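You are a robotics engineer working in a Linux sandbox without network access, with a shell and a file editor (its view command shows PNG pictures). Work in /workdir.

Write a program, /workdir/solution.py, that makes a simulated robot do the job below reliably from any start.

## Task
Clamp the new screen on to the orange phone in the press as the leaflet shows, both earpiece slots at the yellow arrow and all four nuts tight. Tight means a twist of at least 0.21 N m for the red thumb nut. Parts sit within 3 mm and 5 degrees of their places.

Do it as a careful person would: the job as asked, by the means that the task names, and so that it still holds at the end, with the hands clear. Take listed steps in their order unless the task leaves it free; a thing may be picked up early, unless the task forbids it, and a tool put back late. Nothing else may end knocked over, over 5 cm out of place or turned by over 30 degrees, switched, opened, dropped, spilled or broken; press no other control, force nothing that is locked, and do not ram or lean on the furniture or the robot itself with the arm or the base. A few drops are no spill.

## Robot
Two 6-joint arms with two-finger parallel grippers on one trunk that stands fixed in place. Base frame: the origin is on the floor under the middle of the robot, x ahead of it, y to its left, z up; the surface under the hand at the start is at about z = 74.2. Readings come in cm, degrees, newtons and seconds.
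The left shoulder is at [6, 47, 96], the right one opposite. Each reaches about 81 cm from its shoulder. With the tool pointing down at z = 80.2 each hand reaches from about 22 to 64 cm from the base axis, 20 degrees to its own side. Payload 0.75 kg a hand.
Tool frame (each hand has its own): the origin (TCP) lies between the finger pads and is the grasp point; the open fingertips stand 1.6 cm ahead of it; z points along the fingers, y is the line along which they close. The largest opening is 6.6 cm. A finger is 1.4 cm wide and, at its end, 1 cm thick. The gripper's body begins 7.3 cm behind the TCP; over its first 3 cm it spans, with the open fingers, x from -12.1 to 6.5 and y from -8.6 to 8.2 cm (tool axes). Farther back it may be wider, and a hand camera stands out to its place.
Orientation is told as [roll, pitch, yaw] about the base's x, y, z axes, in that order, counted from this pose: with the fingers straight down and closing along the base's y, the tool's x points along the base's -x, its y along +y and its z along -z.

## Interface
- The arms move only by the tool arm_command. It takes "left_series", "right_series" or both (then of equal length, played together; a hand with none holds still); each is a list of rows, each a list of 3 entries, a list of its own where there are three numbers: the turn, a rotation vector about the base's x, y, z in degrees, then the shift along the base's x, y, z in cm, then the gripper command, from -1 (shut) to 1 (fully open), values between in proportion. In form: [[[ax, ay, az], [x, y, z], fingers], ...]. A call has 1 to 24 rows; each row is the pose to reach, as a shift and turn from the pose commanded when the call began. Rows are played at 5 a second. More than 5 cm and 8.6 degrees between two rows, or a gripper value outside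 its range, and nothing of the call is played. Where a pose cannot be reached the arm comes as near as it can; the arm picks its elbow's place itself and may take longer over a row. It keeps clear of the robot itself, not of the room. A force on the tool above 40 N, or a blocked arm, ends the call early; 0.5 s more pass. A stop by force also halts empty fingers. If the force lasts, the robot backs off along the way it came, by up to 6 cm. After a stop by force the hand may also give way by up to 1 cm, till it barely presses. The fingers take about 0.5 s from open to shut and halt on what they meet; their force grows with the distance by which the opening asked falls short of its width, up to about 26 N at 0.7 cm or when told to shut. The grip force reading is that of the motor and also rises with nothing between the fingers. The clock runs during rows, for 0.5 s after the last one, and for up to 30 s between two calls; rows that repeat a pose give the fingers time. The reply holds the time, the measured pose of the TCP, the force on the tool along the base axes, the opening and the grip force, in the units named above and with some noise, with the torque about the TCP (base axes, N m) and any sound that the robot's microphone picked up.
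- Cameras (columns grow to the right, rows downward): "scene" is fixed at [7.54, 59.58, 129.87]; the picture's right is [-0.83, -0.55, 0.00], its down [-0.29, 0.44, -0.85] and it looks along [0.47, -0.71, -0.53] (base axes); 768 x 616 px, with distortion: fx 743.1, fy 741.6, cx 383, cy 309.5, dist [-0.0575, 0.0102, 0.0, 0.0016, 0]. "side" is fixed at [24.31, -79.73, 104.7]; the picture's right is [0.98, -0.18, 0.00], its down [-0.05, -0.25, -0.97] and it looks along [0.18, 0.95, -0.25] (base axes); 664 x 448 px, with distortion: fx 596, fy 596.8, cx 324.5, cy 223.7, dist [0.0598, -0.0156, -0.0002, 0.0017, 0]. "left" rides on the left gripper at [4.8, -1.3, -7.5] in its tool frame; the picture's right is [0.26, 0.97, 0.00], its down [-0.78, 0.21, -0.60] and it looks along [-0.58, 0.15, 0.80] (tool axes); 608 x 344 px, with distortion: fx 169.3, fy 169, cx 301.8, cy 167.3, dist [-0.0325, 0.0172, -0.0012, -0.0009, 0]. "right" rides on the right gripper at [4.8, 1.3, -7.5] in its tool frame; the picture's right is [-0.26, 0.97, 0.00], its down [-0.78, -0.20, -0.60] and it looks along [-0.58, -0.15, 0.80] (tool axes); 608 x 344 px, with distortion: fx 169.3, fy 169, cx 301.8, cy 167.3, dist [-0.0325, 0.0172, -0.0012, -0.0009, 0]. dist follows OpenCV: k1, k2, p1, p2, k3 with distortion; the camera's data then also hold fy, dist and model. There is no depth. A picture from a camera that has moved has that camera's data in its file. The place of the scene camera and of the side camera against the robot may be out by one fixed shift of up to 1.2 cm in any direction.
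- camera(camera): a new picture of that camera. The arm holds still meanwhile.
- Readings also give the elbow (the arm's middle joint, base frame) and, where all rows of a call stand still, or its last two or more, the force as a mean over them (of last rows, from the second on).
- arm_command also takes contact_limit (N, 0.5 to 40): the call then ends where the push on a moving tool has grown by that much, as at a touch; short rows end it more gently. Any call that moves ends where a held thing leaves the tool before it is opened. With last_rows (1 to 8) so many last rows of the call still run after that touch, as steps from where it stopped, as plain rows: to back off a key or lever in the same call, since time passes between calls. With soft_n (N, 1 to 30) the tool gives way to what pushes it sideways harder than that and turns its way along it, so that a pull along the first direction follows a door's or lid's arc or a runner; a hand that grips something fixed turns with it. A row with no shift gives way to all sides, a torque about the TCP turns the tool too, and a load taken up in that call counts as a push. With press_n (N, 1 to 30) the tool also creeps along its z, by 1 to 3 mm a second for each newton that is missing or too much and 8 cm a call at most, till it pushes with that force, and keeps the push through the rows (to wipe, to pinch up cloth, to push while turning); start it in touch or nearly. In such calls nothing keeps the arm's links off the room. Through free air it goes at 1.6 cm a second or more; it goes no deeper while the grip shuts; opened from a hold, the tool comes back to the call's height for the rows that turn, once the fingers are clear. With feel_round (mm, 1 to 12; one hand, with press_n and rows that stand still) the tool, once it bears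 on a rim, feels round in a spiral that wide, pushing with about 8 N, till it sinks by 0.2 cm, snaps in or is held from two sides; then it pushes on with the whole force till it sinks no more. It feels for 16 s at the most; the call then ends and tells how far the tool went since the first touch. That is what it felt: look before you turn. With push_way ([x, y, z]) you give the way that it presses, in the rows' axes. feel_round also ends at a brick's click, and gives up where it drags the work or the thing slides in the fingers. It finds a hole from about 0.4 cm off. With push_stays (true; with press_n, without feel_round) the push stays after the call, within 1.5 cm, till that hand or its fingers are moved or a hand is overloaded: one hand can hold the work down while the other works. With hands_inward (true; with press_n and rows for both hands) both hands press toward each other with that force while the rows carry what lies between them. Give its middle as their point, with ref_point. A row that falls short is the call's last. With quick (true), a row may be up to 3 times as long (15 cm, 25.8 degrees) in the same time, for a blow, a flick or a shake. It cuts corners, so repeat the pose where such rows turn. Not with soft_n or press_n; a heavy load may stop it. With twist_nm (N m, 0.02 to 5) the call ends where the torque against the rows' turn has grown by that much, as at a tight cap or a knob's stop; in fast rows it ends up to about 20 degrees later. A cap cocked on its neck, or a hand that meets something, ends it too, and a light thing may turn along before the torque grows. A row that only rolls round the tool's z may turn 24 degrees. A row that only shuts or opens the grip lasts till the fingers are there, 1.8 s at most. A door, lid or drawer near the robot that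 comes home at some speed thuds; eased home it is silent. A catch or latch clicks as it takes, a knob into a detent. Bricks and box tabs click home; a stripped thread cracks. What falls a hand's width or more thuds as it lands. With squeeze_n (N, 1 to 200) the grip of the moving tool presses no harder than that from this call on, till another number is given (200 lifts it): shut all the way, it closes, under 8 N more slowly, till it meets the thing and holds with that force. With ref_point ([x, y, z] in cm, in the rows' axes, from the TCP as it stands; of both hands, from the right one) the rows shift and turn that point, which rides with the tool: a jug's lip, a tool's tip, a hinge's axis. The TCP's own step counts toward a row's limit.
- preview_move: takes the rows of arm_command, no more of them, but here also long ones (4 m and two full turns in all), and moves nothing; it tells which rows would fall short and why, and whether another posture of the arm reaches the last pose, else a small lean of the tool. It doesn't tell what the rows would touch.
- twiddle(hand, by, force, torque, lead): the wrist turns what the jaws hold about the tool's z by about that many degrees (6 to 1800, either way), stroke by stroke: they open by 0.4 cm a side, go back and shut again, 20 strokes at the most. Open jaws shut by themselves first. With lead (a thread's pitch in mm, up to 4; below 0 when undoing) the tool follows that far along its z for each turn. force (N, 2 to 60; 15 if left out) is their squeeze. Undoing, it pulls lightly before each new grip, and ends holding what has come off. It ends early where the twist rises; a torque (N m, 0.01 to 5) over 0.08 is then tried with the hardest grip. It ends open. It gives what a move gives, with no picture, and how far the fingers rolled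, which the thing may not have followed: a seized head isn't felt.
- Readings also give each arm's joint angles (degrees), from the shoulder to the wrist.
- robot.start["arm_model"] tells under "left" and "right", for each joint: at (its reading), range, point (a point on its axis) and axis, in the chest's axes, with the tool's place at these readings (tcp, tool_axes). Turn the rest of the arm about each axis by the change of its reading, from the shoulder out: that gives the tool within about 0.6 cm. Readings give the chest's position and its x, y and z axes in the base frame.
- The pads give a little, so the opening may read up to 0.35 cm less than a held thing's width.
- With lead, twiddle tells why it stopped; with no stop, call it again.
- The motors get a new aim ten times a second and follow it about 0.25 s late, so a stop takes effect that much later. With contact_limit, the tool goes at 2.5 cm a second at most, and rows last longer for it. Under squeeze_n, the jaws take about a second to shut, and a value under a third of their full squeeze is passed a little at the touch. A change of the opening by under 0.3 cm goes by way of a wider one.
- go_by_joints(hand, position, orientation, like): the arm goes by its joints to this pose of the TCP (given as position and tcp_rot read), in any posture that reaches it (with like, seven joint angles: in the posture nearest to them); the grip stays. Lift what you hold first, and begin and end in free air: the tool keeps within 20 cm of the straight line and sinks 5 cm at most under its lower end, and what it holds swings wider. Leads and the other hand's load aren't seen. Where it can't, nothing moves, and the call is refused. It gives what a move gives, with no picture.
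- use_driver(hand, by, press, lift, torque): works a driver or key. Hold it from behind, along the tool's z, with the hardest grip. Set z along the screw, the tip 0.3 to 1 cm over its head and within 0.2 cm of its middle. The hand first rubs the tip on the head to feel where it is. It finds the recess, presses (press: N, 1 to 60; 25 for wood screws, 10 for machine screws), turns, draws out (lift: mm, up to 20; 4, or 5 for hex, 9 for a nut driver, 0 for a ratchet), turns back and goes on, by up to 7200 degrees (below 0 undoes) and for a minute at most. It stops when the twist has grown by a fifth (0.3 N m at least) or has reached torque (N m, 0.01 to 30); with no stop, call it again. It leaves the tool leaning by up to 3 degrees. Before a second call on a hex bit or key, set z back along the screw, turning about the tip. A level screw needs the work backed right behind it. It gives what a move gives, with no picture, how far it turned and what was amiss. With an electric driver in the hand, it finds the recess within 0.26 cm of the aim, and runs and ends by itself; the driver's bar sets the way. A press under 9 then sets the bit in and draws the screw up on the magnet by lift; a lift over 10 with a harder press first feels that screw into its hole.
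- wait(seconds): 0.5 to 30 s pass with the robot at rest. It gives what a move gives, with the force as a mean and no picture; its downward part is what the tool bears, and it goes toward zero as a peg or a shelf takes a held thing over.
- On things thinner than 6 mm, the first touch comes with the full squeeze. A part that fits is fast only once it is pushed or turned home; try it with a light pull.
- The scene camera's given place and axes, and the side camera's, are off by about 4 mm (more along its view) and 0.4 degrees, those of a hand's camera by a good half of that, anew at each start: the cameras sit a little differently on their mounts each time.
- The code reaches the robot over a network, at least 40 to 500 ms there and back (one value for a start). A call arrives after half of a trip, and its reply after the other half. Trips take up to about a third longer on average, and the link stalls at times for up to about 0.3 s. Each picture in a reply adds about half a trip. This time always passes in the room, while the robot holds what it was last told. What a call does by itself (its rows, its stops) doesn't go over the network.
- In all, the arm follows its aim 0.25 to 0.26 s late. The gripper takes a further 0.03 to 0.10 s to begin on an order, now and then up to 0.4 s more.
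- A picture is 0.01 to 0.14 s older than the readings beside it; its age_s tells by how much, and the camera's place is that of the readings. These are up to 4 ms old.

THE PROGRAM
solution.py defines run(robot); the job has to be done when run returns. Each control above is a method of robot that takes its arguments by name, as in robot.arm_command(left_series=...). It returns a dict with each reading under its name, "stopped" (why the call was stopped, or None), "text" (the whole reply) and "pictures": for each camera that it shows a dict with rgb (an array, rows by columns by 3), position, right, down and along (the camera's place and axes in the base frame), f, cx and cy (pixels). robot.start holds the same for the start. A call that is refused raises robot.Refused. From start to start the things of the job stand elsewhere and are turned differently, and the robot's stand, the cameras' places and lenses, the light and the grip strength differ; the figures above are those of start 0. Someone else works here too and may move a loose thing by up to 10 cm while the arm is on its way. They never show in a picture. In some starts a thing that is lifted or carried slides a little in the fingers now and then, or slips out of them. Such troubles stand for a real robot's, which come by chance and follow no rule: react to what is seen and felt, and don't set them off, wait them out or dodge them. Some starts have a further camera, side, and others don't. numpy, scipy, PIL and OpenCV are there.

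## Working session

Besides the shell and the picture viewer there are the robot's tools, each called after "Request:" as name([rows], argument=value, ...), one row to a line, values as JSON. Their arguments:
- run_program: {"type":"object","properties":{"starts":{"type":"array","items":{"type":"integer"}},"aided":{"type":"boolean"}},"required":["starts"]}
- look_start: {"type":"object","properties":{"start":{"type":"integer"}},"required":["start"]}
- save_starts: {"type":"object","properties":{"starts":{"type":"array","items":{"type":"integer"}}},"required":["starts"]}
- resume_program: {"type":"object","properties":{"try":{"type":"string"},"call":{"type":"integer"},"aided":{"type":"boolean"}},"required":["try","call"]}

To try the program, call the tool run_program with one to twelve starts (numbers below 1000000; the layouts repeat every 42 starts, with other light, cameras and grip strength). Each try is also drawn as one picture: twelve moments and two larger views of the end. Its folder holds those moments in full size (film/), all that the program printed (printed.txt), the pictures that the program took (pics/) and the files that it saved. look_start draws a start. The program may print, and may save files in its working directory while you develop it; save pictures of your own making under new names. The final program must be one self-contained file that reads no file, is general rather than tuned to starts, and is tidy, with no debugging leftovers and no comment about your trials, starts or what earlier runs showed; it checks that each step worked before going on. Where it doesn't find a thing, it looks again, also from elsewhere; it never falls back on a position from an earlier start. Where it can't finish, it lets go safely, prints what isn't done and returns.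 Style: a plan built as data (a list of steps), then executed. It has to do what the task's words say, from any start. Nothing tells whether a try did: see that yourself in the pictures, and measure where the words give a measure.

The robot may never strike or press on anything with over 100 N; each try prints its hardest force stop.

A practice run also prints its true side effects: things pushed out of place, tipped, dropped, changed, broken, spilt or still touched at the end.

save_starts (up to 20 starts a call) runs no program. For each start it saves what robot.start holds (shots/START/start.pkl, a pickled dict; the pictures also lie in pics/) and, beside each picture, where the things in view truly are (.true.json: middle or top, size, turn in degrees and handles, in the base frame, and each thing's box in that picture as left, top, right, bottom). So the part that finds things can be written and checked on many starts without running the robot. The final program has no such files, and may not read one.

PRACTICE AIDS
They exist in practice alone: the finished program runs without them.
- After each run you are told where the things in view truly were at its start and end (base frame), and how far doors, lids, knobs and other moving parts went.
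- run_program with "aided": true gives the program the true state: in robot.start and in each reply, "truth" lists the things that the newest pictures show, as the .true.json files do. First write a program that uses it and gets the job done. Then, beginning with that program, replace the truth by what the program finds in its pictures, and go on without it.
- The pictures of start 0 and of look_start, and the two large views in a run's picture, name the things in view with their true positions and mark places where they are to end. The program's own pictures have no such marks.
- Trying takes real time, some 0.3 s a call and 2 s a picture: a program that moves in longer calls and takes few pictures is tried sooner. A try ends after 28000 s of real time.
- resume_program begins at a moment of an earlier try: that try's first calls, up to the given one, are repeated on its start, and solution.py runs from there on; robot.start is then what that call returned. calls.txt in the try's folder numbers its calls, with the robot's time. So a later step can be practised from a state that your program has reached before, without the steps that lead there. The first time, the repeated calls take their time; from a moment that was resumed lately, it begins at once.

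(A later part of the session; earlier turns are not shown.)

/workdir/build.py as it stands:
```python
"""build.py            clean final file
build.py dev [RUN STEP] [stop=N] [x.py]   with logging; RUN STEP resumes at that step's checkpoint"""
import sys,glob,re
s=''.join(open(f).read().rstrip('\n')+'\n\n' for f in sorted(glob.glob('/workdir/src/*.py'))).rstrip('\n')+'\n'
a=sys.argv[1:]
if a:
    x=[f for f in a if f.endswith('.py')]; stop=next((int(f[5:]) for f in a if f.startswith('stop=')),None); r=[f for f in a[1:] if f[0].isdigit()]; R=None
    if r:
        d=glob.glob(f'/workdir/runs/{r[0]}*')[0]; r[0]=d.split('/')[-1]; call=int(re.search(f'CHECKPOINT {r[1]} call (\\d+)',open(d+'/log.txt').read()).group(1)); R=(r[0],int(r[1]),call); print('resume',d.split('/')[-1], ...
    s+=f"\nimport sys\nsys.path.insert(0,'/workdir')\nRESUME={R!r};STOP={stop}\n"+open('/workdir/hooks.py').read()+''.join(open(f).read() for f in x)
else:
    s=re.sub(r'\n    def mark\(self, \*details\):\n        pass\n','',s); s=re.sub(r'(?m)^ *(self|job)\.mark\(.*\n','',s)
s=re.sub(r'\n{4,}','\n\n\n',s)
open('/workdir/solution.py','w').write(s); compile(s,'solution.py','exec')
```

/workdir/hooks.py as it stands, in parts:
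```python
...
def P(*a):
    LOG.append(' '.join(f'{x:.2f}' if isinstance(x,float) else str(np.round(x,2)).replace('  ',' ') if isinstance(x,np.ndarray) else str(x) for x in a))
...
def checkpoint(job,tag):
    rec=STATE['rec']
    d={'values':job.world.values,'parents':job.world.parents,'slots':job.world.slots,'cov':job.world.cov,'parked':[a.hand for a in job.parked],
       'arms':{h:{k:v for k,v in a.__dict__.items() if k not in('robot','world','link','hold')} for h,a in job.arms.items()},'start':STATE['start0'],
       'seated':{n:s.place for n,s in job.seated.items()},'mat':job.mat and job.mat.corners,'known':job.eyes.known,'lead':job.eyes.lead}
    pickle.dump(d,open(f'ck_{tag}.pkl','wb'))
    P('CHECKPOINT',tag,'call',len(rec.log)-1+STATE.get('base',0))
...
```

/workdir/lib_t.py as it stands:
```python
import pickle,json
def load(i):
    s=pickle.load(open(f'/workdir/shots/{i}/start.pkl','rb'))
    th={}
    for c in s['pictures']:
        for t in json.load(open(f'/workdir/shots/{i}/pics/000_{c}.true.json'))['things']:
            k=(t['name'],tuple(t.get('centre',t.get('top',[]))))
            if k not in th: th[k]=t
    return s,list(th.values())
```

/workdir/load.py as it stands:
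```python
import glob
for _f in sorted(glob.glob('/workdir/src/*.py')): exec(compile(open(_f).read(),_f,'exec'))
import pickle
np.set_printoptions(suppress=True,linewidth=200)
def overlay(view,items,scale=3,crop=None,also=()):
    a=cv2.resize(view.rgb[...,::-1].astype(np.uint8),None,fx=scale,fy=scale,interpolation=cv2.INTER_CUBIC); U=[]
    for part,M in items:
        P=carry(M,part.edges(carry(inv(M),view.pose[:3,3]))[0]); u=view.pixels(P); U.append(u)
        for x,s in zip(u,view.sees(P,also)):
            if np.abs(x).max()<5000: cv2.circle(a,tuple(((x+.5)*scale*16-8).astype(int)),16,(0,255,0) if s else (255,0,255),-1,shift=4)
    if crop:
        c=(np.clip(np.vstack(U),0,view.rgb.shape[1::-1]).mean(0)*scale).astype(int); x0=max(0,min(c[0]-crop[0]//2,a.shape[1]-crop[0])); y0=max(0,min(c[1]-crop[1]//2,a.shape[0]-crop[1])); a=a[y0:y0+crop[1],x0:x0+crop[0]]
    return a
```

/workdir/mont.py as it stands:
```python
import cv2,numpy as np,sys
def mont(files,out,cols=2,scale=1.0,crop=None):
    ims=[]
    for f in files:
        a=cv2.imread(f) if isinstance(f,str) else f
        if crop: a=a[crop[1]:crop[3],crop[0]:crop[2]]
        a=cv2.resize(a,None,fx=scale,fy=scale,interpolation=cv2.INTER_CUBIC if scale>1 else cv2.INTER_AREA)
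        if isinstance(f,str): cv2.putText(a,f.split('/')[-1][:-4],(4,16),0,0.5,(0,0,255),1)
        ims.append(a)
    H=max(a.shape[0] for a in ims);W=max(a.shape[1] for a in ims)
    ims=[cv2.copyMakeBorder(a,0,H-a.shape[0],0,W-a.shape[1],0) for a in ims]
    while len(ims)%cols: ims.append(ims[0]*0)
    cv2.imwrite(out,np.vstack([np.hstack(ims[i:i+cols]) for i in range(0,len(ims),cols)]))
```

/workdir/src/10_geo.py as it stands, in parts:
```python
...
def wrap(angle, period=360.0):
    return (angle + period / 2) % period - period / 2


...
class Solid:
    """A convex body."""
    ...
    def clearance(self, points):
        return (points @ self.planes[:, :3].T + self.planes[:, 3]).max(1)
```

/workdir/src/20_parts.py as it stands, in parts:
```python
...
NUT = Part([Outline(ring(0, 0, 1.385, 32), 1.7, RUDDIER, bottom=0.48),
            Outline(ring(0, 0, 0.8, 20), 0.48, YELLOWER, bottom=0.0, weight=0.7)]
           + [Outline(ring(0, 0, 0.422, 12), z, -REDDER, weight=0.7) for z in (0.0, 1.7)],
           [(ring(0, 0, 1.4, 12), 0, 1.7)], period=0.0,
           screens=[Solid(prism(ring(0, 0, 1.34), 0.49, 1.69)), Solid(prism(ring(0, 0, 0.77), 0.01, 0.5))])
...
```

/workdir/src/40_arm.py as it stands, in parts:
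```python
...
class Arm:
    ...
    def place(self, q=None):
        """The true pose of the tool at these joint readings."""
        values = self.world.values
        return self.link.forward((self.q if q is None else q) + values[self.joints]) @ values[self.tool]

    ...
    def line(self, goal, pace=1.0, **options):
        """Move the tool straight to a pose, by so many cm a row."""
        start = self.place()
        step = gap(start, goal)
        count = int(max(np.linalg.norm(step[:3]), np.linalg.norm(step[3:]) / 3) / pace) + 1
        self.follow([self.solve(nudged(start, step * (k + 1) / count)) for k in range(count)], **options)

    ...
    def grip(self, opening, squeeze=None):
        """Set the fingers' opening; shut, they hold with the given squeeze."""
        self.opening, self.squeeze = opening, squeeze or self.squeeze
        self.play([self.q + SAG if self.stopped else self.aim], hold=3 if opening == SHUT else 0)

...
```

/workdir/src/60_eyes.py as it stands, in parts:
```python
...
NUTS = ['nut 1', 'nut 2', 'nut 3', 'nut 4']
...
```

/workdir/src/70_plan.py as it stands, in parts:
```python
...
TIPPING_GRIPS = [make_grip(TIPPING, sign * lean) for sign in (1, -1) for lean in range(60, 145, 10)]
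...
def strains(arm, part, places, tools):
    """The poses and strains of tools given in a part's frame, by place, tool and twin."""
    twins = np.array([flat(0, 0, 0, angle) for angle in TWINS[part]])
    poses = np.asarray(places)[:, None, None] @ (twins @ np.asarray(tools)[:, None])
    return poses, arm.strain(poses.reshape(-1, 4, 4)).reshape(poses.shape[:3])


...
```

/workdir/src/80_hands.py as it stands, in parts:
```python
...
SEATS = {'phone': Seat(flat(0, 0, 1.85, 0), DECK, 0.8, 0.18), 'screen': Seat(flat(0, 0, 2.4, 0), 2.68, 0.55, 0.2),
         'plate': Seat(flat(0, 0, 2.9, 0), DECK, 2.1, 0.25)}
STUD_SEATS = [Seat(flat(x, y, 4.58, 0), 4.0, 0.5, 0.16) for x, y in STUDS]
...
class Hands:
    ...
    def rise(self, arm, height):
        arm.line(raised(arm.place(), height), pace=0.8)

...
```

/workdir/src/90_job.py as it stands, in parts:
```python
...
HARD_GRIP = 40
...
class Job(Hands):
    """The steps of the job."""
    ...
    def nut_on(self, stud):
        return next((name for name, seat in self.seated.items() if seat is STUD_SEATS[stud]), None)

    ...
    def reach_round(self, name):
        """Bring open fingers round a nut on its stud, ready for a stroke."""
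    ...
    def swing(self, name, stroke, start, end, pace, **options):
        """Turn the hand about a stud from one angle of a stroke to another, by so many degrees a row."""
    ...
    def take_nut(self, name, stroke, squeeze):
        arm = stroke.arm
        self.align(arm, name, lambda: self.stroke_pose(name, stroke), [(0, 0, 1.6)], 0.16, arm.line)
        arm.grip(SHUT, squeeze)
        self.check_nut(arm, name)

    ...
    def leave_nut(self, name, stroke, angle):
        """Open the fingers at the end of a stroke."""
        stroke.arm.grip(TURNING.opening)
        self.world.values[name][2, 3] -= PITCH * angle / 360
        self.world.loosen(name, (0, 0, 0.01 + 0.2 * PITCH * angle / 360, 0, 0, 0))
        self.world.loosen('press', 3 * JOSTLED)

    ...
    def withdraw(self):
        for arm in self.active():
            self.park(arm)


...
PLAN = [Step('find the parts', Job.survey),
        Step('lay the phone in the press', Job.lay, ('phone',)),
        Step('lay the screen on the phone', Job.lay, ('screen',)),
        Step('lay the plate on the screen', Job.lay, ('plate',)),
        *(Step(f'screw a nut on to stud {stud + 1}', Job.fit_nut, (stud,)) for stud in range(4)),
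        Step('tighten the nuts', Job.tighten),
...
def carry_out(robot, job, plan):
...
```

Request:
resume_program(try="019_start2", call=518)

```text
start 2: the program ran to its end; ended at 973 s after 17 calls; force stops 0; side effects: none; picture: runs/024_start2/film.png
truly, at the start (base frame, cm): screen press middle [38.7, -0.6, 76.5], turned -90.0 degrees; orange phone middle [39.9, 15.2, 74.6], turned 175.0 degrees; new phone screen middle [57.5, 17.3, 75.6], turned 67.0 degrees; clear press plate middle [55.5, -7.5, 76.0], turned -104.0 degrees; red thumb nut middle [34.5, -13.2, 75.0], turned -44.0 degrees; red thumb nut middle [41.0, -25.7, 75.0], turned 171.0 degrees; red thumb nut middle [44.5, -15.0, 75.0], turned 139.0 degrees; red thumb nut middle [50.6, -24.3, 75.0], turned 116.0 degrees; screen rest middle [57.5, 17.3, 74.8], turned -113.0 degrees; new port board middle [39.0, 42.0, 75.6], turned 0.0 degrees; board rest middle [39.0, 42.0, 74.8], turned -90.0 degrees
truly, at the end (base frame, cm): screen press middle [37.8, -0.5, 76.5], turned -90.0 degrees; orange phone middle [37.8, -0.4, 76.4], turned -90.0 degrees; new phone screen middle [37.8, -0.4, 76.8], turned -90.0 degrees; clear press plate middle [37.8, -0.4, 78.9], turned -90.0 degrees; red thumb nut middle [42.2, 4.5, 79.2], turned -13.0 degrees; red thumb nut middle [33.4, 4.6, 79.0], turned 41.0 degrees; red thumb nut middle [42.1, -5.5, 79.1], turned 2.0 degrees; red thumb nut middle [38.7, -5.2, 79.3], turned 118.0 degrees; new port board middle [39.0, 42.0, 75.6], turned 0.0 degrees; yellow cloth middle [33.2, -54.7, 75.8]; board rest middle [39.0, 42.0, 74.8], turned -90.0 degrees; yellow scrap tray middle [55.5, 42.0, 75.1], turned -90.0 degrees; blue tray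 middle [55.5, -55.5, 75.5], turned -90.0 degrees; screen rest middle [57.5, 17.3, 74.8], turned -113.0 degrees
the nut 1 is out of reach
the nut 1 is out of reach
the nut 1 is out of reach
the nut 1 is out of reach
the nut 1 is out of reach
the nut 1 is out of reach
Not done: screw a nut on to stud 4; tighten the nuts; take the hands away
```

```bash
cd /workdir; W=220 ./lg 024_start2 XXX | head -40; ls runs/024_start2 runs/024_start2/pics
```

```text
CHECKPOINT 7 call 519 STEP screw a nut on to stud 4 t=935
   v1 right press ok 0.96 139/385 0.25 lead 22.96
   v1 right plate ok 0.97 66/78 0.15
   v1 right nut 2 ok 0.91 46/50 0.05
   v1 right nut 4 ok 0.87 33/50 0.16
   v1 right nut 1 ok 0.87 46/59 0.10
#3 t=938 route nut 1 [40.58 -4.25 79.19] yaw -61 cost inf  left lean -50 skew [0. 0. 0.] w 2.65
#3 t=938 TROUBLE screw a nut on to stud 4 : the nut 1 is out of reach
#5 t=948 route nut 1 [40.58 -4.25 79.19] yaw -61 cost inf  left lean -50 skew [0. 0. 0.] w 2.65
#5 t=948 TROUBLE screw a nut on to stud 4 : the nut 1 is out of reach
#7 t=951 route nut 1 [40.58 -4.25 79.19] yaw -61 cost inf  left lean -50 skew [0. 0. 0.] w 2.65
#7 t=951 TROUBLE screw a nut on to stud 4 : the nut 1 is out of reach
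#9 t=954 route nut 1 [40.58 -4.25 79.19] yaw -61 cost inf  left lean -50 skew [0. 0. 0.] w 2.65
#9 t=954 TROUBLE screw a nut on to stud 4 : the nut 1 is out of reach
#11 t=957 route nut 1 [40.58 -4.25 79.19] yaw -61 cost inf  left lean -50 skew [0. 0. 0.] w 2.65
#11 t=957 TROUBLE screw a nut on to stud 4 : the nut 1 is out of reach
#13 t=960 route nut 1 [40.58 -4.25 79.19] yaw -61 cost inf  left lean -50 skew [0. 0. 0.] w 2.65
#13 t=960 TROUBLE screw a nut on to stud 4 : the nut 1 is out of reach
CHECKPOINT end call 535
runs/024_start2:
calls.txt
ck_7.pkl
ck_end.pkl
film
film.png
log.pkl
log.txt
pics
printed.txt
settles.pkl
solution.py

runs/024_start2/pics:
578_right.json
578_right.png
```

View /workdir/runs/024_start2/film.png

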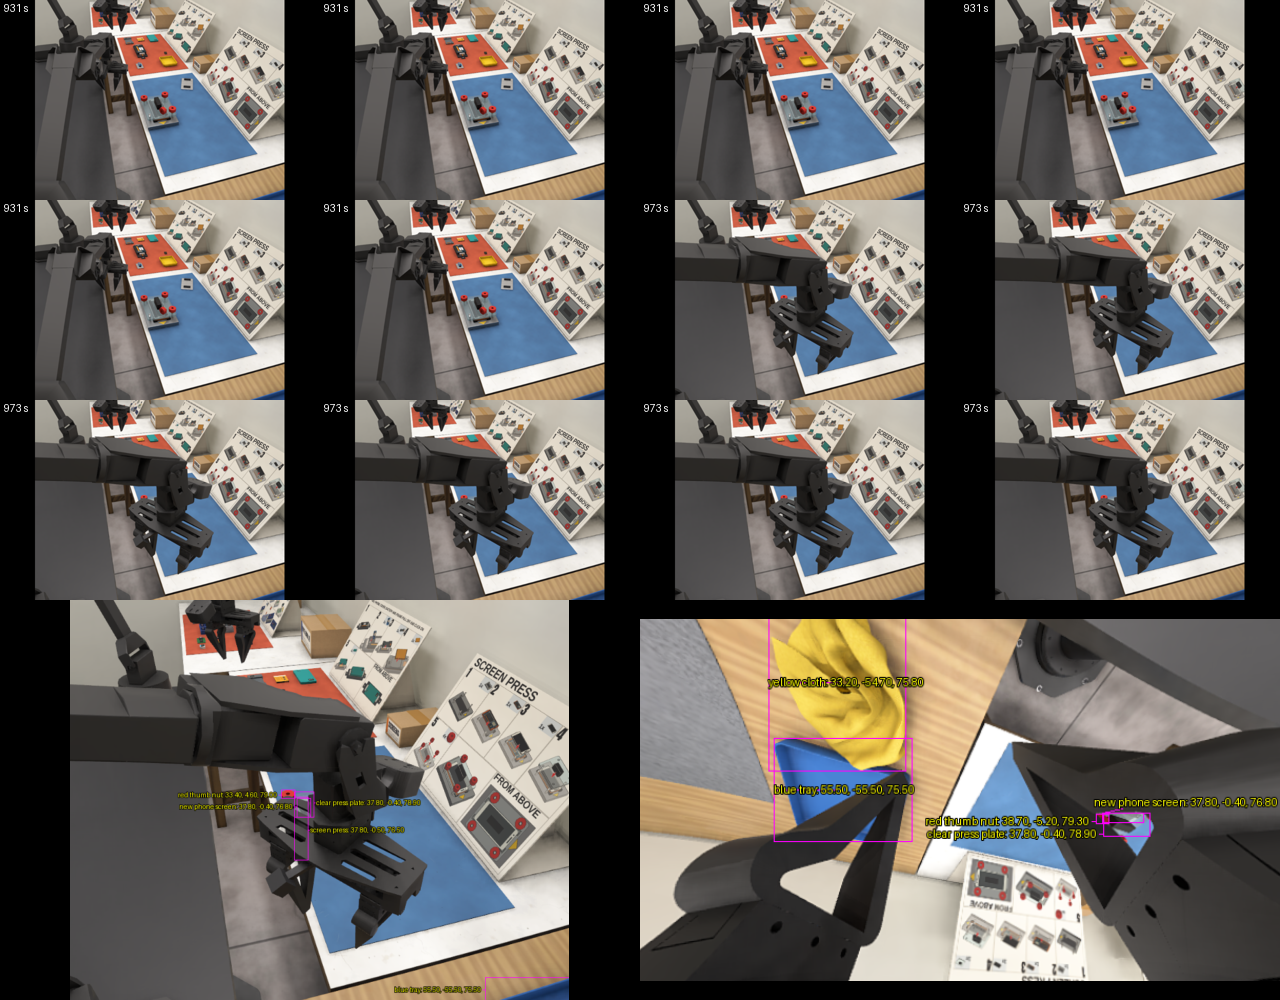

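```bash
cd /workdir; cat t4.py | head -40; cat t6.py | head -30; cat dev.py
```

```text
from load import *
from lib_t import load
import sys,time
TN={'press':'screen press','phone':'orange phone','screen':'new phone screen','plate':'clear press plate'}
class R: pass
def setup(i):
    s,T=load(i); r=R(); r.start=s; job=Job(r); w=job.world
    for n,tn in TN.items():
        t=[t for t in T if t['name']==tn][0]; w.put(n,None,flat(*t['centre'][:2],t['foot_top_z'][0],t['yaw']),LYING)
    for n,t in zip(NUTS,[t for t in T if t['name']=='red thumb nut']): w.put(n,None,flat(*t['centre'][:2],TABLE,0),LYING)
    w.put('rest',None,raised(w.place('screen'),-1.2),LYING); job.eyes.known=set(PARTS)
    job.mat=Solid(prism(job.room().points[:-1,:2],TABLE-1,TABLE+9))
    return job
def desc(leg,place): 
    g=leg.grip; q=leg.arm.solve(spun(place,leg.twin)@g.take)
    return f'{leg.arm.hand[0]}{g.lean}'+(f's{yaw_of(g.take@inv(g.keep)):.0f}' if abs(yaw_of(g.take@inv(g.keep)))>1 else '')+('E' if g.hold.spins==(90,) else '')+(f'/{abs(np.degrees(np.arcsin(g.take[2,1]))):.0f}' if abs(g.take[2,1])>.01 else '')+(f'e{q[2]:.0f}' if q[2]<40 else '')
if __name__=='__main__':
  for i in (range(int(sys.argv[1]),42,2) if len(sys.argv)==2 else map(int,sys.argv[1:])):
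    job=setup(i); w=job.world; out=f'{i:2d}'; t0=time.time(); A=list(job.arms.values())
    def route(names,seat):
        c,leg,rel,n=min((job.route(n,seat) for n in names),key=lambda r:r[0])
        return n,('XXXX' if c==np.inf else f'{desc(leg,w.place(n))} {c:.1f}'+'>'*rel)
    for n in('phone','screen','plate'):
        out+=' |'+route([n],SEATS[n])[1]; w.put(n,'press',SEATS[n].place,LYING)
    left=list(NUTS); out+=' ||'
    for s in STUD_SEATS:
        n,d=route(left,s); left.remove(n); w.put(n,'press',raised(s.place,-.6),LYING)
        s=plan_stroke(A,w.place(n),job.room(n)); out+=f' {d} [{s.arm.hand[0]}{s.grip.lean}/{s.sweep:.0f}]'
    print(out,f'{time.time()-t0:.0f}s',flush=True)
from load import *
import time
L=pickle.load(open('runs/022_start2/log.pkl','rb'))
import json
d=pickle.load(open('runs/019_start2/ck_8.pkl','rb'))
def pic(f):
    j=json.load(open(f[:-4]+'.json')); j['rgb']=cv2.imread(f)[...,::-1].copy(); return j
print(json.load(open('runs/022_start2/pics/578_right.json')).keys())
class R: pass
fs=sorted(glob.glob('runs/022_start2/pics/*.png'))[:18]; ims=[]
for f in fs:
    r=R(); r.start=d['start']; job=Job(r); w=job.world; import copy; e=copy.deepcopy(d)
    w.values,w.parents,w.slots,w.cov=e['values'],e['parents'],e['slots'],e['cov']; job.eyes.known=e['known']; job.seated={n:STUD_SEATS[0] for n in e['seated']}
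    w.loosen('press',(.3,.3,0,0,0,2)); job.forget('nut 1'); cam=f[:-4].split('_')[-1]; p=pic(f); r.camera=lambda camera:{'pictures':{camera:p}}
    for a in job.arms.values(): a.width=6.6
    v=job.eyes.look(cam); job.watch_press(v,'nut 1'); t=time.time(); ok=job.eyes.search(v,'nut 1',job.areas('nut 1')); M=w.place('nut 1','press')
    print(f[-14:],ok,f'{time.time()-t:.1f}s',*( [carry(M,(0,0,1.1)).round(2),M[:3,2].round(2)] if ok else []))
    if ok: ims.append(overlay(v,[(NUT,w.place('nut 1'))],4,(240,240)))
from mont import mont
mont(ims,'v.png',6)
"""Development helpers (not part of the final program)."""
import numpy as np, pickle, os
from scipy.spatial.transform import Rotation as Rot
R0=np.diag([-1.,1,-1])
def rpy2R(rpy): return Rot.from_euler('xyz',rpy,degrees=True).as_matrix()@R0
def R2rpy(R): return Rot.from_matrix(R@R0).as_euler('xyz',degrees=True)
def rv(v): return Rot.from_rotvec(np.array(v,float),degrees=True).as_matrix()
def torv(R): return Rot.from_matrix(R).as_rotvec(degrees=True)
class Rec:
    def __init__(s,robot):
        s.r=robot; s.log=[('start',{},robot.start)]; s.last=robot.start; s.start=robot.start; s.Refused=robot.Refused
    def __getattr__(s,n):
        f=getattr(s.r,n)
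        def g(**k):
            o=f(**k); s.log.append((n,k,o))
            if isinstance(o,dict) and 'left_position' in o: s.last=o
            return o
        return g
    def save(s,n='log.pkl'): pickle.dump(s.log,open(n,'wb'))
def pose(o,h): return np.array(o[h+'_position'],float),rpy2R(o[h+'_tcp_rot'])
def rel(r,h,dp,dr=(0,0,0),g=1,step=3.,hold=0,**k):
    dp=np.array(dp,float);dr=np.array(dr,float)
    n=int(max(1,np.ceil(np.linalg.norm(dp)/step),np.ceil(np.linalg.norm(dr)/8.)))
    m=int(np.ceil(n/(24-hold))); n=int(np.ceil(n/m))
    for _ in range(m):
        rows=[[list(dr/m*(i+1)/n),list(dp/m*(i+1)/n),g] for i in range(n)]
        o=r.arm_command(**{h+'_series':rows+[rows[-1]]*hold},**k)
    return o
def go(r,h,p,R,g=1,it=1,**k):
    for _ in range(it):
        p0,Ra=pose(r.last,h)
        o=rel(r,h,np.array(p)-p0,torv(R@Ra.T),g,**k)
        p1,R1=pose(o,h)
        print(h,'go',np.round(p,1),'err',np.round(p1-p,2),np.round(torv(R1@R.T),1),'F',o[h+'_contact_force'],o['stopped'],np.round(o[h+'_joint angles']))
    return o
def th(o,n): return [t for t in o['truth'] if t['name']==n]
```

```bash
cd /workdir; cat load.py; cat > t9.py <<'E'
from load import *
import copy,json
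def from_ck(path):
    d=pickle.load(open(path,'rb'))
    class R: pass
    r=R(); r.start=d['start']; job=Job(r); w=job.world
    w.values,w.parents,w.slots,w.cov=d['values'],d['parents'],d['slots'],d['cov']; job.eyes.known,job.eyes.lead=d['known'],d['lead']
    job.seated={n:min(list(SEATS.values())+STUD_SEATS,key=lambda s:np.abs(s.place-p).sum()) for n,p in d['seated'].items()}; job.mat=Solid(d['mat'])
    for h,a in job.arms.items(): a.__dict__.update(d['arms'][h])
    return job
if __name__=='__main__':
    job=from_ck('runs/024_start2/ck_end.pkl'); w=job.world
    for n in NUTS: print(n,w.place(n,'press')[:3,3].round(2),w.place(n,'press')[:3,2].round(2))
    room=job.room('nut 1'); start=w.place('nut 1'); arm=job.arms['right']
    for g in TIPPING_GRIPS:
        P_,S=strains(arm,NUT,[start],[g.take]); P_=P_[0,0];S=S[0,0]
        k=np.argmin(S+8*np.abs(P_[:,2,1])); print(g.lean,S[k].round(2),P_[k,:3,2].round(2),P_[k,2,1].round(2),round(room.clearance(P_[k],4.4,graze=True),2),round(room.clearance(P_[k],3.4,graze=True),2))
    import cv2
    j=json.load(open('runs/024_start2/pics/578_right.json')); j['rgb']=cv2.imread('runs/024_start2/pics/578_right.png')[...,::-1].copy()
    cv2.imwrite('v.png',cv2.resize(j['rgb'][...,::-1],None,fx=2,fy=2))
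E
python t9.py
```

```text
import glob
for _f in sorted(glob.glob('/workdir/src/*.py')): exec(compile(open(_f).read(),_f,'exec'))
import pickle
np.set_printoptions(suppress=True,linewidth=200)
def overlay(view,items,scale=3,crop=None,also=()):
    a=cv2.resize(view.rgb[...,::-1].astype(np.uint8),None,fx=scale,fy=scale,interpolation=cv2.INTER_CUBIC); U=[]
    for part,M in items:
        P=carry(M,part.edges(carry(inv(M),view.pose[:3,3]))[0]); u=view.pixels(P); U.append(u)
        for x,s in zip(u,view.sees(P,also)):
            if np.abs(x).max()<5000: cv2.circle(a,tuple(((x+.5)*scale*16-8).astype(int)),16,(0,255,0) if s else (255,0,255),-1,shift=4)
    if crop:
        c=(np.clip(np.vstack(U),0,view.rgb.shape[1::-1]).mean(0)*scale).astype(int); x0=max(0,min(c[0]-crop[0]//2,a.shape[1]-crop[0])); y0=max(0,min(c[1]-crop[1]//2,a.shape[0]-crop[1])); a=a[y0:y0+crop[1],x0:x0+crop[0]]
    return a
nut 1 [4.53 1.88 4.96] [ 0.47 -0.88 -0.01]
nut 2 [5.07 4.48 4.07] [ 0.   -0.01  1.  ]
nut 3 [-5.1   4.45  4.04] [0.   0.02 1.  ]
nut 4 [-5.09 -4.45  4.09] [-0.    0.01  1.  ]
60 0.15 [ 0.45  0.24 -0.86] -0.01 -0.47 -0.13
70 0.03 [ 0.31  0.16 -0.93] -0.01 -0.48 -0.18
80 0.01 [ 0.17  0.08 -0.98] -0.01 -0.48 -0.33
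90 0.01 [ 0.02  0.   -1.  ] -0.01 -0.48 -0.38
100 0.12 [-0.14 -0.08 -0.99] -0.01 -0.47 -0.39
110 0.7 [-0.4   0.05 -0.91] 0.25 -0.49 -0.1
120 inf [-0.85  0.52 -0.01] 1.0 -4.04 -4.04
130 inf [-0.93  0.37 -0.01] 1.0 -4.02 -4.02
140 inf [-0.98  0.2  -0.01] 1.0 -4.01 -4.01
-60 0.15 [ 0.45  0.24 -0.86] 0.01 -0.47 -0.15
-70 0.04 [ 0.31  0.16 -0.93] 0.01 -0.48 -0.27
-80 0.02 [ 0.17  0.08 -0.98] 0.01 -0.48 -0.36
-90 0.04 [ 0.02  0.   -1.  ] 0.01 -0.48 -0.38
-100 0.17 [-0.14 -0.08 -0.99] 0.01 -0.47 -0.39
-110 1.21 [-0.4   0.05 -0.91] -0.25 -0.49 -0.27
-120 inf [-0.02 -1.   -0.  ] 1.0 -4.16 -4.16
-130 inf [-0.2  -0.98 -0.  ] 1.0 -4.14 -4.14
-140 inf [-0.37 -0.93 -0.01] 1.0 -4.12 -4.12
```

View /workdir/v.png

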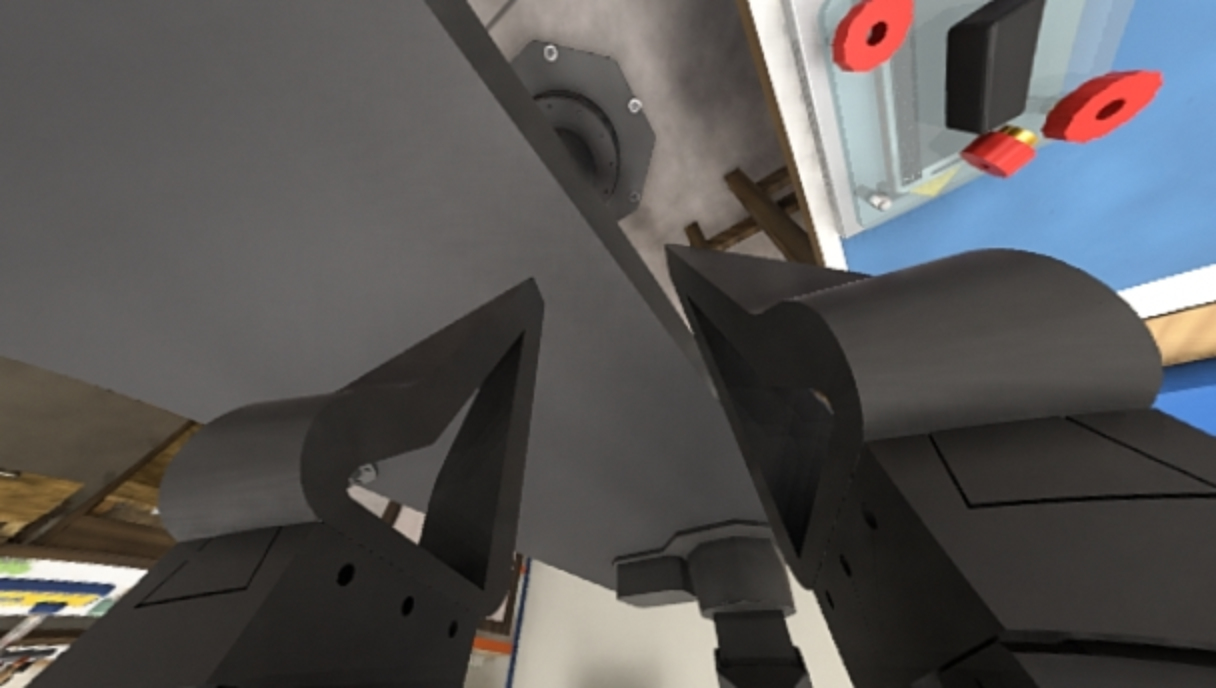

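```bash
cd /workdir; cat > x_check.py <<'E'
def nut_truth(r,arm):
    T=r.camera(camera=arm.hand).get('truth',[]); p=arm.place()[:2,3]
    n=min((t for t in T if t['name']=='red thumb nut'),key=lambda t:np.linalg.norm(np.array(t['centre'][:2])-p),default=None)
    pr=[t['yaw'] for t in T if t['name'] in('screen press','clear press plate')]
    return n and n['yaw']-(pr[0] if pr else 0)
def main(r):
    job=Job(r); carry_out(r,job,PLAN[:-1]); checkpoint(job,'end')
    if len(job.seated)==7:
      for stud in (3,2,1,0):
        name=job.nut_on(stud); stroke=job.reach_round(name); arm=stroke.arm; y0=nut_truth(r,arm); job.take_nut(name,stroke,HARD_GRIP); line=[]; y1=nut_truth(r,arm)
        for j in range(12):
            job.swing(name,stroke,5*j,5*j+5,5); y=nut_truth(r,arm); line.append(f'{arm.torque[2]:.2f}:{wrap(y0-y,180):.0f}' if y is not None and y0 is not None else f'{arm.torque[2]:.2f}')
            if arm.torque[2]>0.5 or (y is not None and y0 is not None and wrap(y0-y,180)>8): break
        P('CHECK',stud,'lean',stroke.grip.lean,' '.join(line)); job.leave_nut(name,stroke,0); job.rise(arm,3)
    job.withdraw()
E
python build.py dev x_check.py
```

```text
(no output)
```

Request:
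run_program(starts=[5,29], aided=true)

```text
start 5: the program ran to its end; ended at 1480 s after 822 calls; force stops 0; side effects: none; picture: runs/025_start5/film.png
truly, at the start (base frame, cm): screen press middle [45.4, 8.2, 76.5], turned -92.0 degrees; orange phone middle [44.5, 29.8, 74.6], turned -149.0 degrees; new phone screen middle [61.1, 20.3, 75.6], turned 68.0 degrees; clear press plate middle [61.6, 0.8, 76.0], turned -84.0 degrees; red thumb nut middle [50.7, -16.7, 75.0], turned -33.0 degrees; red thumb nut middle [51.6, -25.5, 75.0], turned 88.0 degrees; red thumb nut middle [42.4, -5.9, 75.0], turned -70.0 degrees; red thumb nut middle [43.8, -25.3, 75.0], turned 55.0 degrees; new port board middle [44.0, 42.0, 75.6], turned 0.0 degrees; board rest middle [44.0, 42.0, 74.8], turned -90.0 degrees; screen rest middle [61.1, 20.3, 74.8], turned -112.0 degrees; yellow scrap tray middle [60.5, 42.0, 75.1], turned -90.0 degrees
truly, at the end (base frame, cm): screen press middle [43.5, 9.4, 76.5], turned -94.0 degrees; orange phone middle [43.5, 9.4, 76.4], turned -94.0 degrees; new phone screen middle [43.5, 9.4, 76.8], turned -94.0 degrees; clear press plate middle [43.5, 9.3, 78.9], turned -94.0 degrees; red thumb nut middle [48.3, 14.1, 78.9], turned 134.0 degrees; red thumb nut middle [38.8, 4.7, 78.9], turned 82.0 degrees; red thumb nut middle [47.6, 4.1, 78.9], turned 67.0 degrees; red thumb nut middle [39.5, 14.7, 78.9], turned 125.0 degrees; new port board middle [44.0, 42.0, 75.6], turned 0.0 degrees; board rest middle [44.0, 42.0, 74.8], turned -90.0 degrees; yellow cloth middle [38.2, -54.7, 75.8]; yellow scrap tray middle [60.5, 42.0, 75.1], turned -90.0 degrees; blue tray middle [60.5, -55.5, 75.5], turned -90.0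 degrees; burnt port board middle [63.0, 55.0, 74.4], turned -10.0 degrees; screen rest middle [61.1, 20.3, 74.8], turned -112.0 degrees
the screen cannot be seated as it is held
the plate is not where it was
the plate is not where it was
Done.

start 29: the program ran to its end; ended at 308 s after 154 calls; force stops 0; side effects: none; picture: runs/025_start29/film.png
truly, at the start (base frame, cm): screen press middle [51.5, 2.1, 76.5], turned -91.0 degrees; orange phone middle [47.7, 27.1, 74.6], turned 56.0 degrees; new phone screen middle [60.1, 20.6, 75.6], turned 102.0 degrees; clear press plate middle [66.5, -14.2, 76.0], turned -85.0 degrees; red thumb nut middle [47.8, -13.2, 75.0], turned -97.0 degrees; red thumb nut middle [49.1, -19.7, 75.0], turned 158.0 degrees; red thumb nut middle [53.3, -14.5, 75.0], turned 69.0 degrees; red thumb nut middle [45.0, -29.8, 75.0], turned 175.0 degrees; screen rest middle [60.1, 20.6, 74.8], turned -78.0 degrees; new port board middle [49.0, 42.0, 75.6], turned 0.0 degrees; board rest middle [49.0, 42.0, 74.8], turned -90.0 degrees
truly, at the end (base frame, cm): screen press middle [51.5, 2.1, 76.5], turned -91.0 degrees; orange phone middle [51.5, 2.0, 76.4], turned -91.0 degrees; new phone screen middle [56.5, 20.8, 75.0], turned 100.0 degrees; clear press plate middle [66.5, -14.2, 76.0], turned -85.0 degrees; red thumb nut middle [47.8, -13.2, 75.0], turned -97.0 degrees; red thumb nut middle [49.1, -19.7, 75.0], turned 158.0 degrees; red thumb nut middle [53.3, -14.5, 75.0], turned 69.0 degrees; red thumb nut middle [45.0, -29.8, 75.0], turned 175.0 degrees; yellow cloth middle [43.2, -54.7, 75.8]; new port board middle [49.0, 42.0, 75.6], turned 0.0 degrees; board rest middle [49.0, 42.0, 74.8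], turned -90.0 degrees; yellow scrap tray middle [65.5, 42.0, 75.1], turned -90.0 degrees; screen rest middle [60.8, 20.5, 74.8], turned -78.0 degrees
the left arm was stopped: stopped in row 23 (left hand): the
the screen is out of reach
the screen is out of reach
the screen is out of reach
the screen is out of reach
the screen is out of reach
Not done: lay the screen on the phone; lay the plate on the screen; screw a nut on to stud 1; screw a nut on to stud 2; screw a nut on to stud 3; screw a nut on to stud 4; tighten the nuts
```

```bash
cd /workdir; W=200 ./lg 025_start5 '  v.* ok \|twist' | cut -c1-175
```

```text
CHECKPOINT 0 call 0 STEP find the parts t=0
   v7 right phone FAIL 0.20 41/252 0.00
   v7 right screen FAIL 0.59 127/216 0.00
   v8 right plate FAIL 0.65 105/302 0.00
CHECKPOINT 1 call 17 STEP lay the phone in the press t=50
#17 t=50 route phone [44.11 29.54 74.21] yaw -149 cost 0.06  left lean 0 skew [0. 0. 0.] w 5.75
#27 t=68 down phone miss [-0.09 0.08 0.03 -0.2  0.01 0.15] w 6.59 Fz 6.90 tips [0.02 0.04] z 0.01 tilt 0.1
#30 t=71 lifted phone miss [ 0.02 -0.01 0.08 -0.3  0.06 0.08] w 5.74 Fz -9.70 tips [0.02 0.04] z 2.00 tilt 0.3
#38 t=86 hover phone miss [ 0.05 -0.05 0.79 0.26 0.23 0.12] w 5.74 Fz 3.20 tips [0.01 0.03] in press [ 0.04 0.05 2.64 -0.23 0.25 0.12]
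#40 t=88 seated phone miss [-0.06 -0.1 -0.05 0.19 -0.  -0.17] w 5.74 Fz 7.40 tips [0.01 0.02] in press [ 0.09 -0.05 1.8 -0.  0.19 -0.17]
#43 t=92 left phone miss [0. 0. 0. 0. 0. 0.] w 6.61 Fz -7.10 tips [3.19 3.18] in press [ 0.1 -0.05 1.83 -0.05 0.23 -0.16]
CHECKPOINT 2 call 43 STEP lay the screen on the phone t=92
#43 t=92 route screen [60.63 20.28 75.42] yaw 68 cost 2.39  left lean 5 skew [-4. 0. -0.] w 5.75
#52 t=105 down screen miss [-0.26 0.04 -0.11 0.1  0.45 -0.06] w 6.61 Fz 3.10 tips [-0.62 -0.21] z 1.22 tilt 0.0
#55 t=109 lifted screen miss [ 0.01 -0.1 -0.36 -0.05 0.47 -0.08] w 5.69 Fz -7.40 tips [-0.84 -0.48] z 2.75 tilt 0.8
#55 t=109 TROUBLE lay the screen on the phone : the screen cannot be seated as it is held
#62 t=123 aside screen miss [0. 0. 0. 0. 0. 0.] w 6.60 Fz -7.20 tips [3.59 3.85] z -0.01 tilt 0.0
#62 t=123 route screen [49.74 26.25 74.19] yaw -1 cost 0.04  left lean 0 skew [0. 0. 0.] w 5.75
#70 t=134 down screen miss [-0.13 0.14 0.03 0.06 0.07 0.29] w 6.60 Fz 4.70 tips [0.05 0.04] z -0.01 tilt 0.0
#73 t=138 lifted screen miss [-0.14 -0.02 0.33 -0.4  0.13 0.32] w 5.72 Fz -7.00 tips [0.01 0.05] z 2.07 tilt 0.2
  align [-0.08 0.04 0.13] looks 1 moves 3
#82 t=155 hover screen miss [-0.08 0.04 0.43 -0.06 0.06 -0.1 ] w 5.72 Fz 3.20 tips [0.  0.05] in press [-0.04 -0.08 3.08 -0.05 -0.06 -0.1 ]
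#84 t=156 seated screen miss [ 0.08 -0.06 -0.09 -0.07 0.07 -0.26] w 5.72 Fz 5.10 tips [0.01 0.05] in press [ 0.06 0.08 2.55 -0.07 -0.08 -0.26]
#87 t=160 left screen miss [0. 0. 0. 0. 0. 0.] w 6.64 Fz -7.10 tips [3.45 3.49] in press [ 0.03 -0.09 2.37 -0.36 -0.13 -0.1 ]
CHECKPOINT 3 call 87 STEP lay the plate on the screen t=160
#87 t=160 route plate [61.07 0.68 74.15] yaw 96 cost 5.69  left lean -40 skew [-0. -0. 30.] w 1.75
   v32 left plate FAIL 0.57 141/296 0.00
   v32 left plate FAIL 0.55 137/296 0.00
#91 t=167 TROUBLE lay the plate on the screen : the plate is not where it was
#95 t=172 route plate [61.07 0.76 74.2 ] yaw 96 cost 5.67  left lean -40 skew [-0. -0. 30.] w 1.75
   v35 left plate FAIL 0.23 58/295 0.00
   v35 left plate FAIL 0.33 75/292 0.00
#99 t=179 TROUBLE lay the plate on the screen : the plate is not where it was
#103 t=185 route plate [60.13 -5.06 74.2 ] yaw 94 cost 4.46  right lean 35 skew [ -0. -0. -30.] w 1.75
#114 t=211 down plate miss [ 0.24 -0.11 0.04 0.26 -0.61 -0.3 ] w 6.59 Fz 2.60 tips [1.67 1.62] z -0.00 tilt 0.1
#117 t=216 lifted plate miss [ 0.36 0.11 0.48 0.86 -0.62 29.89] w 1.73 Fz -11.10 tips [2.1 2.09] z 1.33 tilt 0.8
  align [-0.13 0.14 0.1 ] looks 1 moves 6
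#128 t=238 hover plate miss [-0.13 0.14 2.2  0.11 -0.1  0.19] w 1.73 Fz 3.20 tips [2.13 2.11] in press [-0.14 -0.12 5.1  0.09 0.11 0.19]
#130 t=240 seated plate miss [-0.03 -0.14 -0.08 -0.49 0.44 0.15] w 1.73 Fz 3.50 tips [2.12 2.11] in press [ 0.17 -0.06 2.81 -0.43 -0.5  0.15]
#133 t=244 left plate miss [0. 0. 0. 0. 0. 0.] w 2.78 Fz -6.80 tips [6.  5.93] in press [ 0.19 -0.05 2.74 -0.96 -0.88 0.03]
CHECKPOINT 4 call 133 STEP screw a nut on to stud 1 t=244
#133 t=244 route nut 3 [41.78 -6.2 74.21] yaw -2 cost 0.89  left lean 20 skew [0. 0. 0.] w 2.65
#144 t=266 down nut 3 miss [-0.01 -0.09 -0.07 -0.27 -0.33 0.68] w 4.39 Fz 1.10 tips [0.32 0.34] z 0.00 tilt 0.0
#147 t=270 lifted nut 3 miss [ 0.05 0.03 -0.15 -0.28 -0.33 0.34] w 2.70 Fz -6.80 tips [0.24 0.25] z 2.00 tilt 0.3
#157 t=298 hover nut 3 miss [ 0.05 0.05 0.42 -0.02 0.21 0.14] w 2.70 Fz 3.40 tips [0.3 0.32] in press [  5.   4.5   5.   -0.13  -0.21 -104.86]
#159 t=299 seated nut 3 miss [-0.07 -0.05 -0.12 -0.1 -0.33 -0.41] w 2.70 Fz 9.00 tips [0.32 0.35] in press [  5.1   4.39  4.46  0.32  0.23 -105.41]
#162 t=303 left nut 3 miss [0. 0. 0. 0. 0. 0.] w 3.70 Fz -7.20 tips [3.41 3.47] in press [  5.07  4.39  4.51  -0.38  -0.51 -105.87]
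#162 t=303 stroke left lean -15 sweep 115.00
CHECKPOINT 5 call 247 STEP screw a nut on to stud 2 t=504
#247 t=504 route nut 4 [ 43.14 -25.72 74.2 ] yaw -1 cost 2.25  right lean 35 skew [0. 0. 0.] w 2.65
#257 t=522 down nut 4 miss [ 0.24 -0.09 0.03 0.08 -0.49 -1.05] w 4.33 Fz 3.50 tips [0.41 0.45] z 0.00 tilt 0.0
#260 t=526 lifted nut 4 miss [-0.05 -0.06 0.03 0.51 -1.28 -0.51] w 2.69 Fz -8.30 tips [0.4 0.46] z 1.86 tilt 0.8
  align [ 0.05 -0.03 0.15] looks 1 moves 6
#273 t=553 hover nut 4 miss [ 0.05 -0.03 0.65 0.37 0.22 -0.04] w 2.68 Fz 2.70 tips [0.47 0.53] in press [ -5.03 -4.41  5.23 -0.35  0.26 -45.04]
#275 t=554 seated nut 4 miss [ 0.  0.08 -0.23 -0.02 -0.6 -1.19] w 2.59 Fz 7.10 tips [0.5 0.57] in press [ -5.12 -4.41  4.36  0.57  0.22 -46.19]
#278 t=558 left nut 4 miss [0. 0. 0. 0. 0. 0.] w 3.67 Fz -6.70 tips [3.58 3.67] in press [ -5.11 -4.41  4.33  0.87  0.2 -47.15]
#278 t=558 stroke left lean 0 sweep 335.00
CHECKPOINT 6 call 314 STEP screw a nut on to stud 3 t=647
#314 t=647 route nut 2 [ 50.02 -17.15 74.21] yaw 1 cost 2.64 relay right lean 0 skew [0. 0. 0.] w 2.65
#322 t=660 down nut 2 miss [-0.14 -0.13 -0.27 -0.22 0.23 0.04] w 4.44 Fz 6.40 tips [0.13 0.12] z 0.01 tilt 0.0
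#325 t=664 lifted nut 2 miss [-0.07 -0.09 -0.28 0.06 0.14 -0.01] w 2.51 Fz -7.40 tips [0.12 0.11] z 1.71 tilt 0.6
#333 t=676 aside nut 2 miss [0. 0. 0. 0. 0. 0.] w 3.54 Fz -7.20 tips [3.45 3.47] z -0.00 tilt 0.0
#333 t=676 route nut 2 [42.22 -6.01 74.2 ] yaw 45 cost 0.87  left lean 20 skew [0. 0. 0.] w 2.65
#346 t=699 down nut 2 miss [ 0.12 0.18 -0.23 -0.01 -0.18 0.18] w 4.43 Fz 2.00 tips [0.16 0.17] z -0.01 tilt 0.1
#349 t=704 lifted nut 2 miss [ 0.03 0.17 -0.25 -0.57 -0.55 0.37] w 2.66 Fz -8.90 tips [0.14 0.16] z 1.60 tilt 1.3
#357 t=724 hover nut 2 miss [ 0.01 0.02 0.48 -0.23 -0.13 -0.31] w 2.66 Fz 3.70 tips [0.14 0.17] in press [ -5.06  4.47  5.06  0.24 -0.14 -60.31]
#359 t=726 seated nut 2 miss [ 0.02 -0.05 -0.04 -0.25 -0.27 -0.73] w 2.64 Fz 7.60 tips [0.17 0.21] in press [ -4.99  4.48  4.54  0.38 -0.09 -60.73]
#362 t=730 left nut 2 miss [0. 0. 0. 0. 0. 0.] w 3.65 Fz -7.90 tips [3.04 3.12] in press [ -4.99  4.44  4.52  0.32 -0.8 -60.86]
#362 t=730 stroke left lean 0 sweep 335.00
   v96 left plate FAIL 0.57 32/78 0.00
   v97 left plate FAIL 0.42 21/78 0.00
   v98 left plate FAIL 0.46 23/78 0.00
   v99 left plate FAIL 0.56 27/78 0.00
   v100 left plate FAIL 0.41 19/78 0.00
   v101 left plate FAIL 0.44 21/78 0.00
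CHECKPOINT 7 call 399 STEP screw a nut on to stud 4 t=818
#399 t=818 route nut 1 [ 51.03 -25.86 74.2 ] yaw 0 cost 0.31  right lean 10 skew [0. 0. 0.] w 2.65
#409 t=834 down nut 1 miss [-0.24 -0.24 -0.2 -0.54 0.25 -2.55] w 4.43 Fz 5.30 tips [0.2 0.18] z -0.01 tilt 0.0
#412 t=838 lifted nut 1 miss [-0.04 -0.21 -0.21 -1.02 0.32 -3.35] w 2.70 Fz -7.40 tips [0.2 0.18] z 1.67 tilt 0.3
#418 t=850 hover nut 1 miss [-0.05 0.03 0.35 0.16 -0.02 -0.25] w 2.70 Fz 4.30 tips [0.31 0.29] in press [ 5.01 -4.5  4.93 -0.06  0.16 -60.25]
#420 t=852 seated nut 1 miss [-0.09 -0.03 -0.28 -0.38 -0.02 0.45] w 2.70 Fz 6.30 tips [0.36 0.35] in press [ 5.09 -4.54  4.3  0.21 -0.34 -59.55]
#423 t=856 left nut 1 miss [0. 0. 0. 0. 0. 0.] w 3.71 Fz -7.30 tips [3.29 3.22] in press [ 5.1  -4.55  4.3  -0.27 -0.69 -59.74]
#423 t=856 stroke left lean 0 sweep 335.00
  align [-0.07 -0.01 0.02] looks 1 moves 3
CHECKPOINT 8 call 462 STEP tighten the nuts t=949
#462 t=949 stroke left lean 0 sweep 335.00
#484 t=986   tight nut 1 335 z 3.99 w 2.50 G 32.40 P [43.59 8.74] -93.8 10 5 7 7 7 10 9 13 14 15 11 8 7 1
#502 t=1015   tight nut 1 335 z 3.89 w 2.67 G 31.60 P [43.41 8.87] -95.2 7 1 6 5 4 -1 4 9 4 6 7 6 -2 0
#514 t=1033   tight nut 1 160 z 3.78 w 2.53 G 32.00 P [43.38 8.88] -95.3 9 4 6 7 6 -2 0 4 4 3 14 20 42 52
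#516 t=1036 stroke left lean 0 sweep 335.00
#540 t=1076   tight nut 2 335 z 3.97 w 2.66 G 31.80 P [43.34 8.84] -95.4 20 23 16 15 8 12 8 10 8 14 19 19 17 19
   v122 left nut 3 FAIL 0.61 18/50 0.00
#562 t=1106   tight nut 2 201 z 3.85 w 2.51 G 31.50 P [43.34 8.84] -95.4 16 23 28 24 29 27 28 30 28 29 37 36 41 43
#564 t=1109 stroke left lean 0 sweep 335.00
#585 t=1146   tight nut 4 335 z 3.99 w 2.67 G 31.80 P [43.3  8.86] -94.7 10 4 8 1 10 10 -4 1 -1 4 9 10 0 8
#604 t=1175   tight nut 4 335 z 3.88 w 2.50 G 32.20 P [43.28 8.86] -94.5 8 6 5 3 17 0 8 13 5 12 7 10 3 2
   v126 left nut 1 FAIL 0.55 20/50 0.00
#615 t=1192   tight nut 4 117 z 3.78 w 2.49 G 32.00 P [43.11 8.96] -94.1 8 13 5 12 7 10 3 2 10 9 18 30 39 54
#617 t=1195 stroke left lean -10 sweep 145.00
#631 t=1217   tight nut 3 145 z 4.03 w 2.70 G 32.30 P [43.01 9.14] -93.9 10 9 4 4 3 15 8
#641 t=1236   tight nut 3 145 z 3.98 w 2.52 G 31.40 P [42.98 9.2 ] -93.9 10 9 4 4 3 15 8 11 7 6 8 10 13
#651 t=1255   tight nut 3 145 z 3.92 w 2.59 G 32.10 P [42.97 9.2 ] -93.9 15 8 11 7 6 8 10 13 -1 1 1 4 7 12
#662 t=1275   tight nut 3 127 z 3.86 w 2.55 G 31.70 P [42.96 9.23] -93.9 13 -1 1 1 4 7 12 5 -2 20 5 37 39 46
#664 t=1278 stroke left lean 0 sweep 335.00
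#675 t=1300   tight nut 1 27 z 3.81 w 2.60 G 32.30 P [42.92 9.26] -93.9 10 57
#677 t=1302 stroke left lean 0 sweep 335.00
#691 t=1323   tight nut 2 64 z 3.77 w 2.50 G 32.30 P [42.89 9.22] -93.9 10 12 36 37 50
#693 t=1326 stroke left lean 0 sweep 335.00
#702 t=1339   tight nut 4 27 z 3.73 w 2.51 G 32.60 P [42.93 9.2 ] -93.8 10 71
#704 t=1342 stroke left lean -10 sweep 155.00
   v139 left nut 1 FAIL 0.60 21/50 0.00
#715 t=1358   tight nut 3 33 z 3.84 w 2.62 G 31.60 P [42.89 9.31] -93.8 10 37 39
#717 t=1361 stroke left lean 0 sweep 335.00
#725 t=1376   tight nut 1 27 z 3.82 w 2.63 G 31.80 P [42.86 9.31] -93.8 10 54
CHECKPOINT end call 727
#727 t=1379 stroke left lean 0 sweep 335.00
CHECK 3 lean 0 0.19:0 -0.03:0 0.21:0 0.61:0
#748 t=1401 stroke left lean 0 sweep 335.00
   v145 left nut 3 FAIL 0.63 20/50 0.00
CHECK 2 lean 0 0.09:0 0.22:3 0.27:7 0.33:11
#771 t=1425 stroke left lean 0 sweep 335.00
CHECK 1 lean 0 0.17:0 0.08:0 0.05:0 0.21:0 0.50:1 0.84:1
#794 t=1448 stroke left lean -5 sweep 145.00
CHECK 0 lean -5 0.15:0 0.03:0 0.19:0 0.22:2 0.33:5 0.35:8 0.35:11
```

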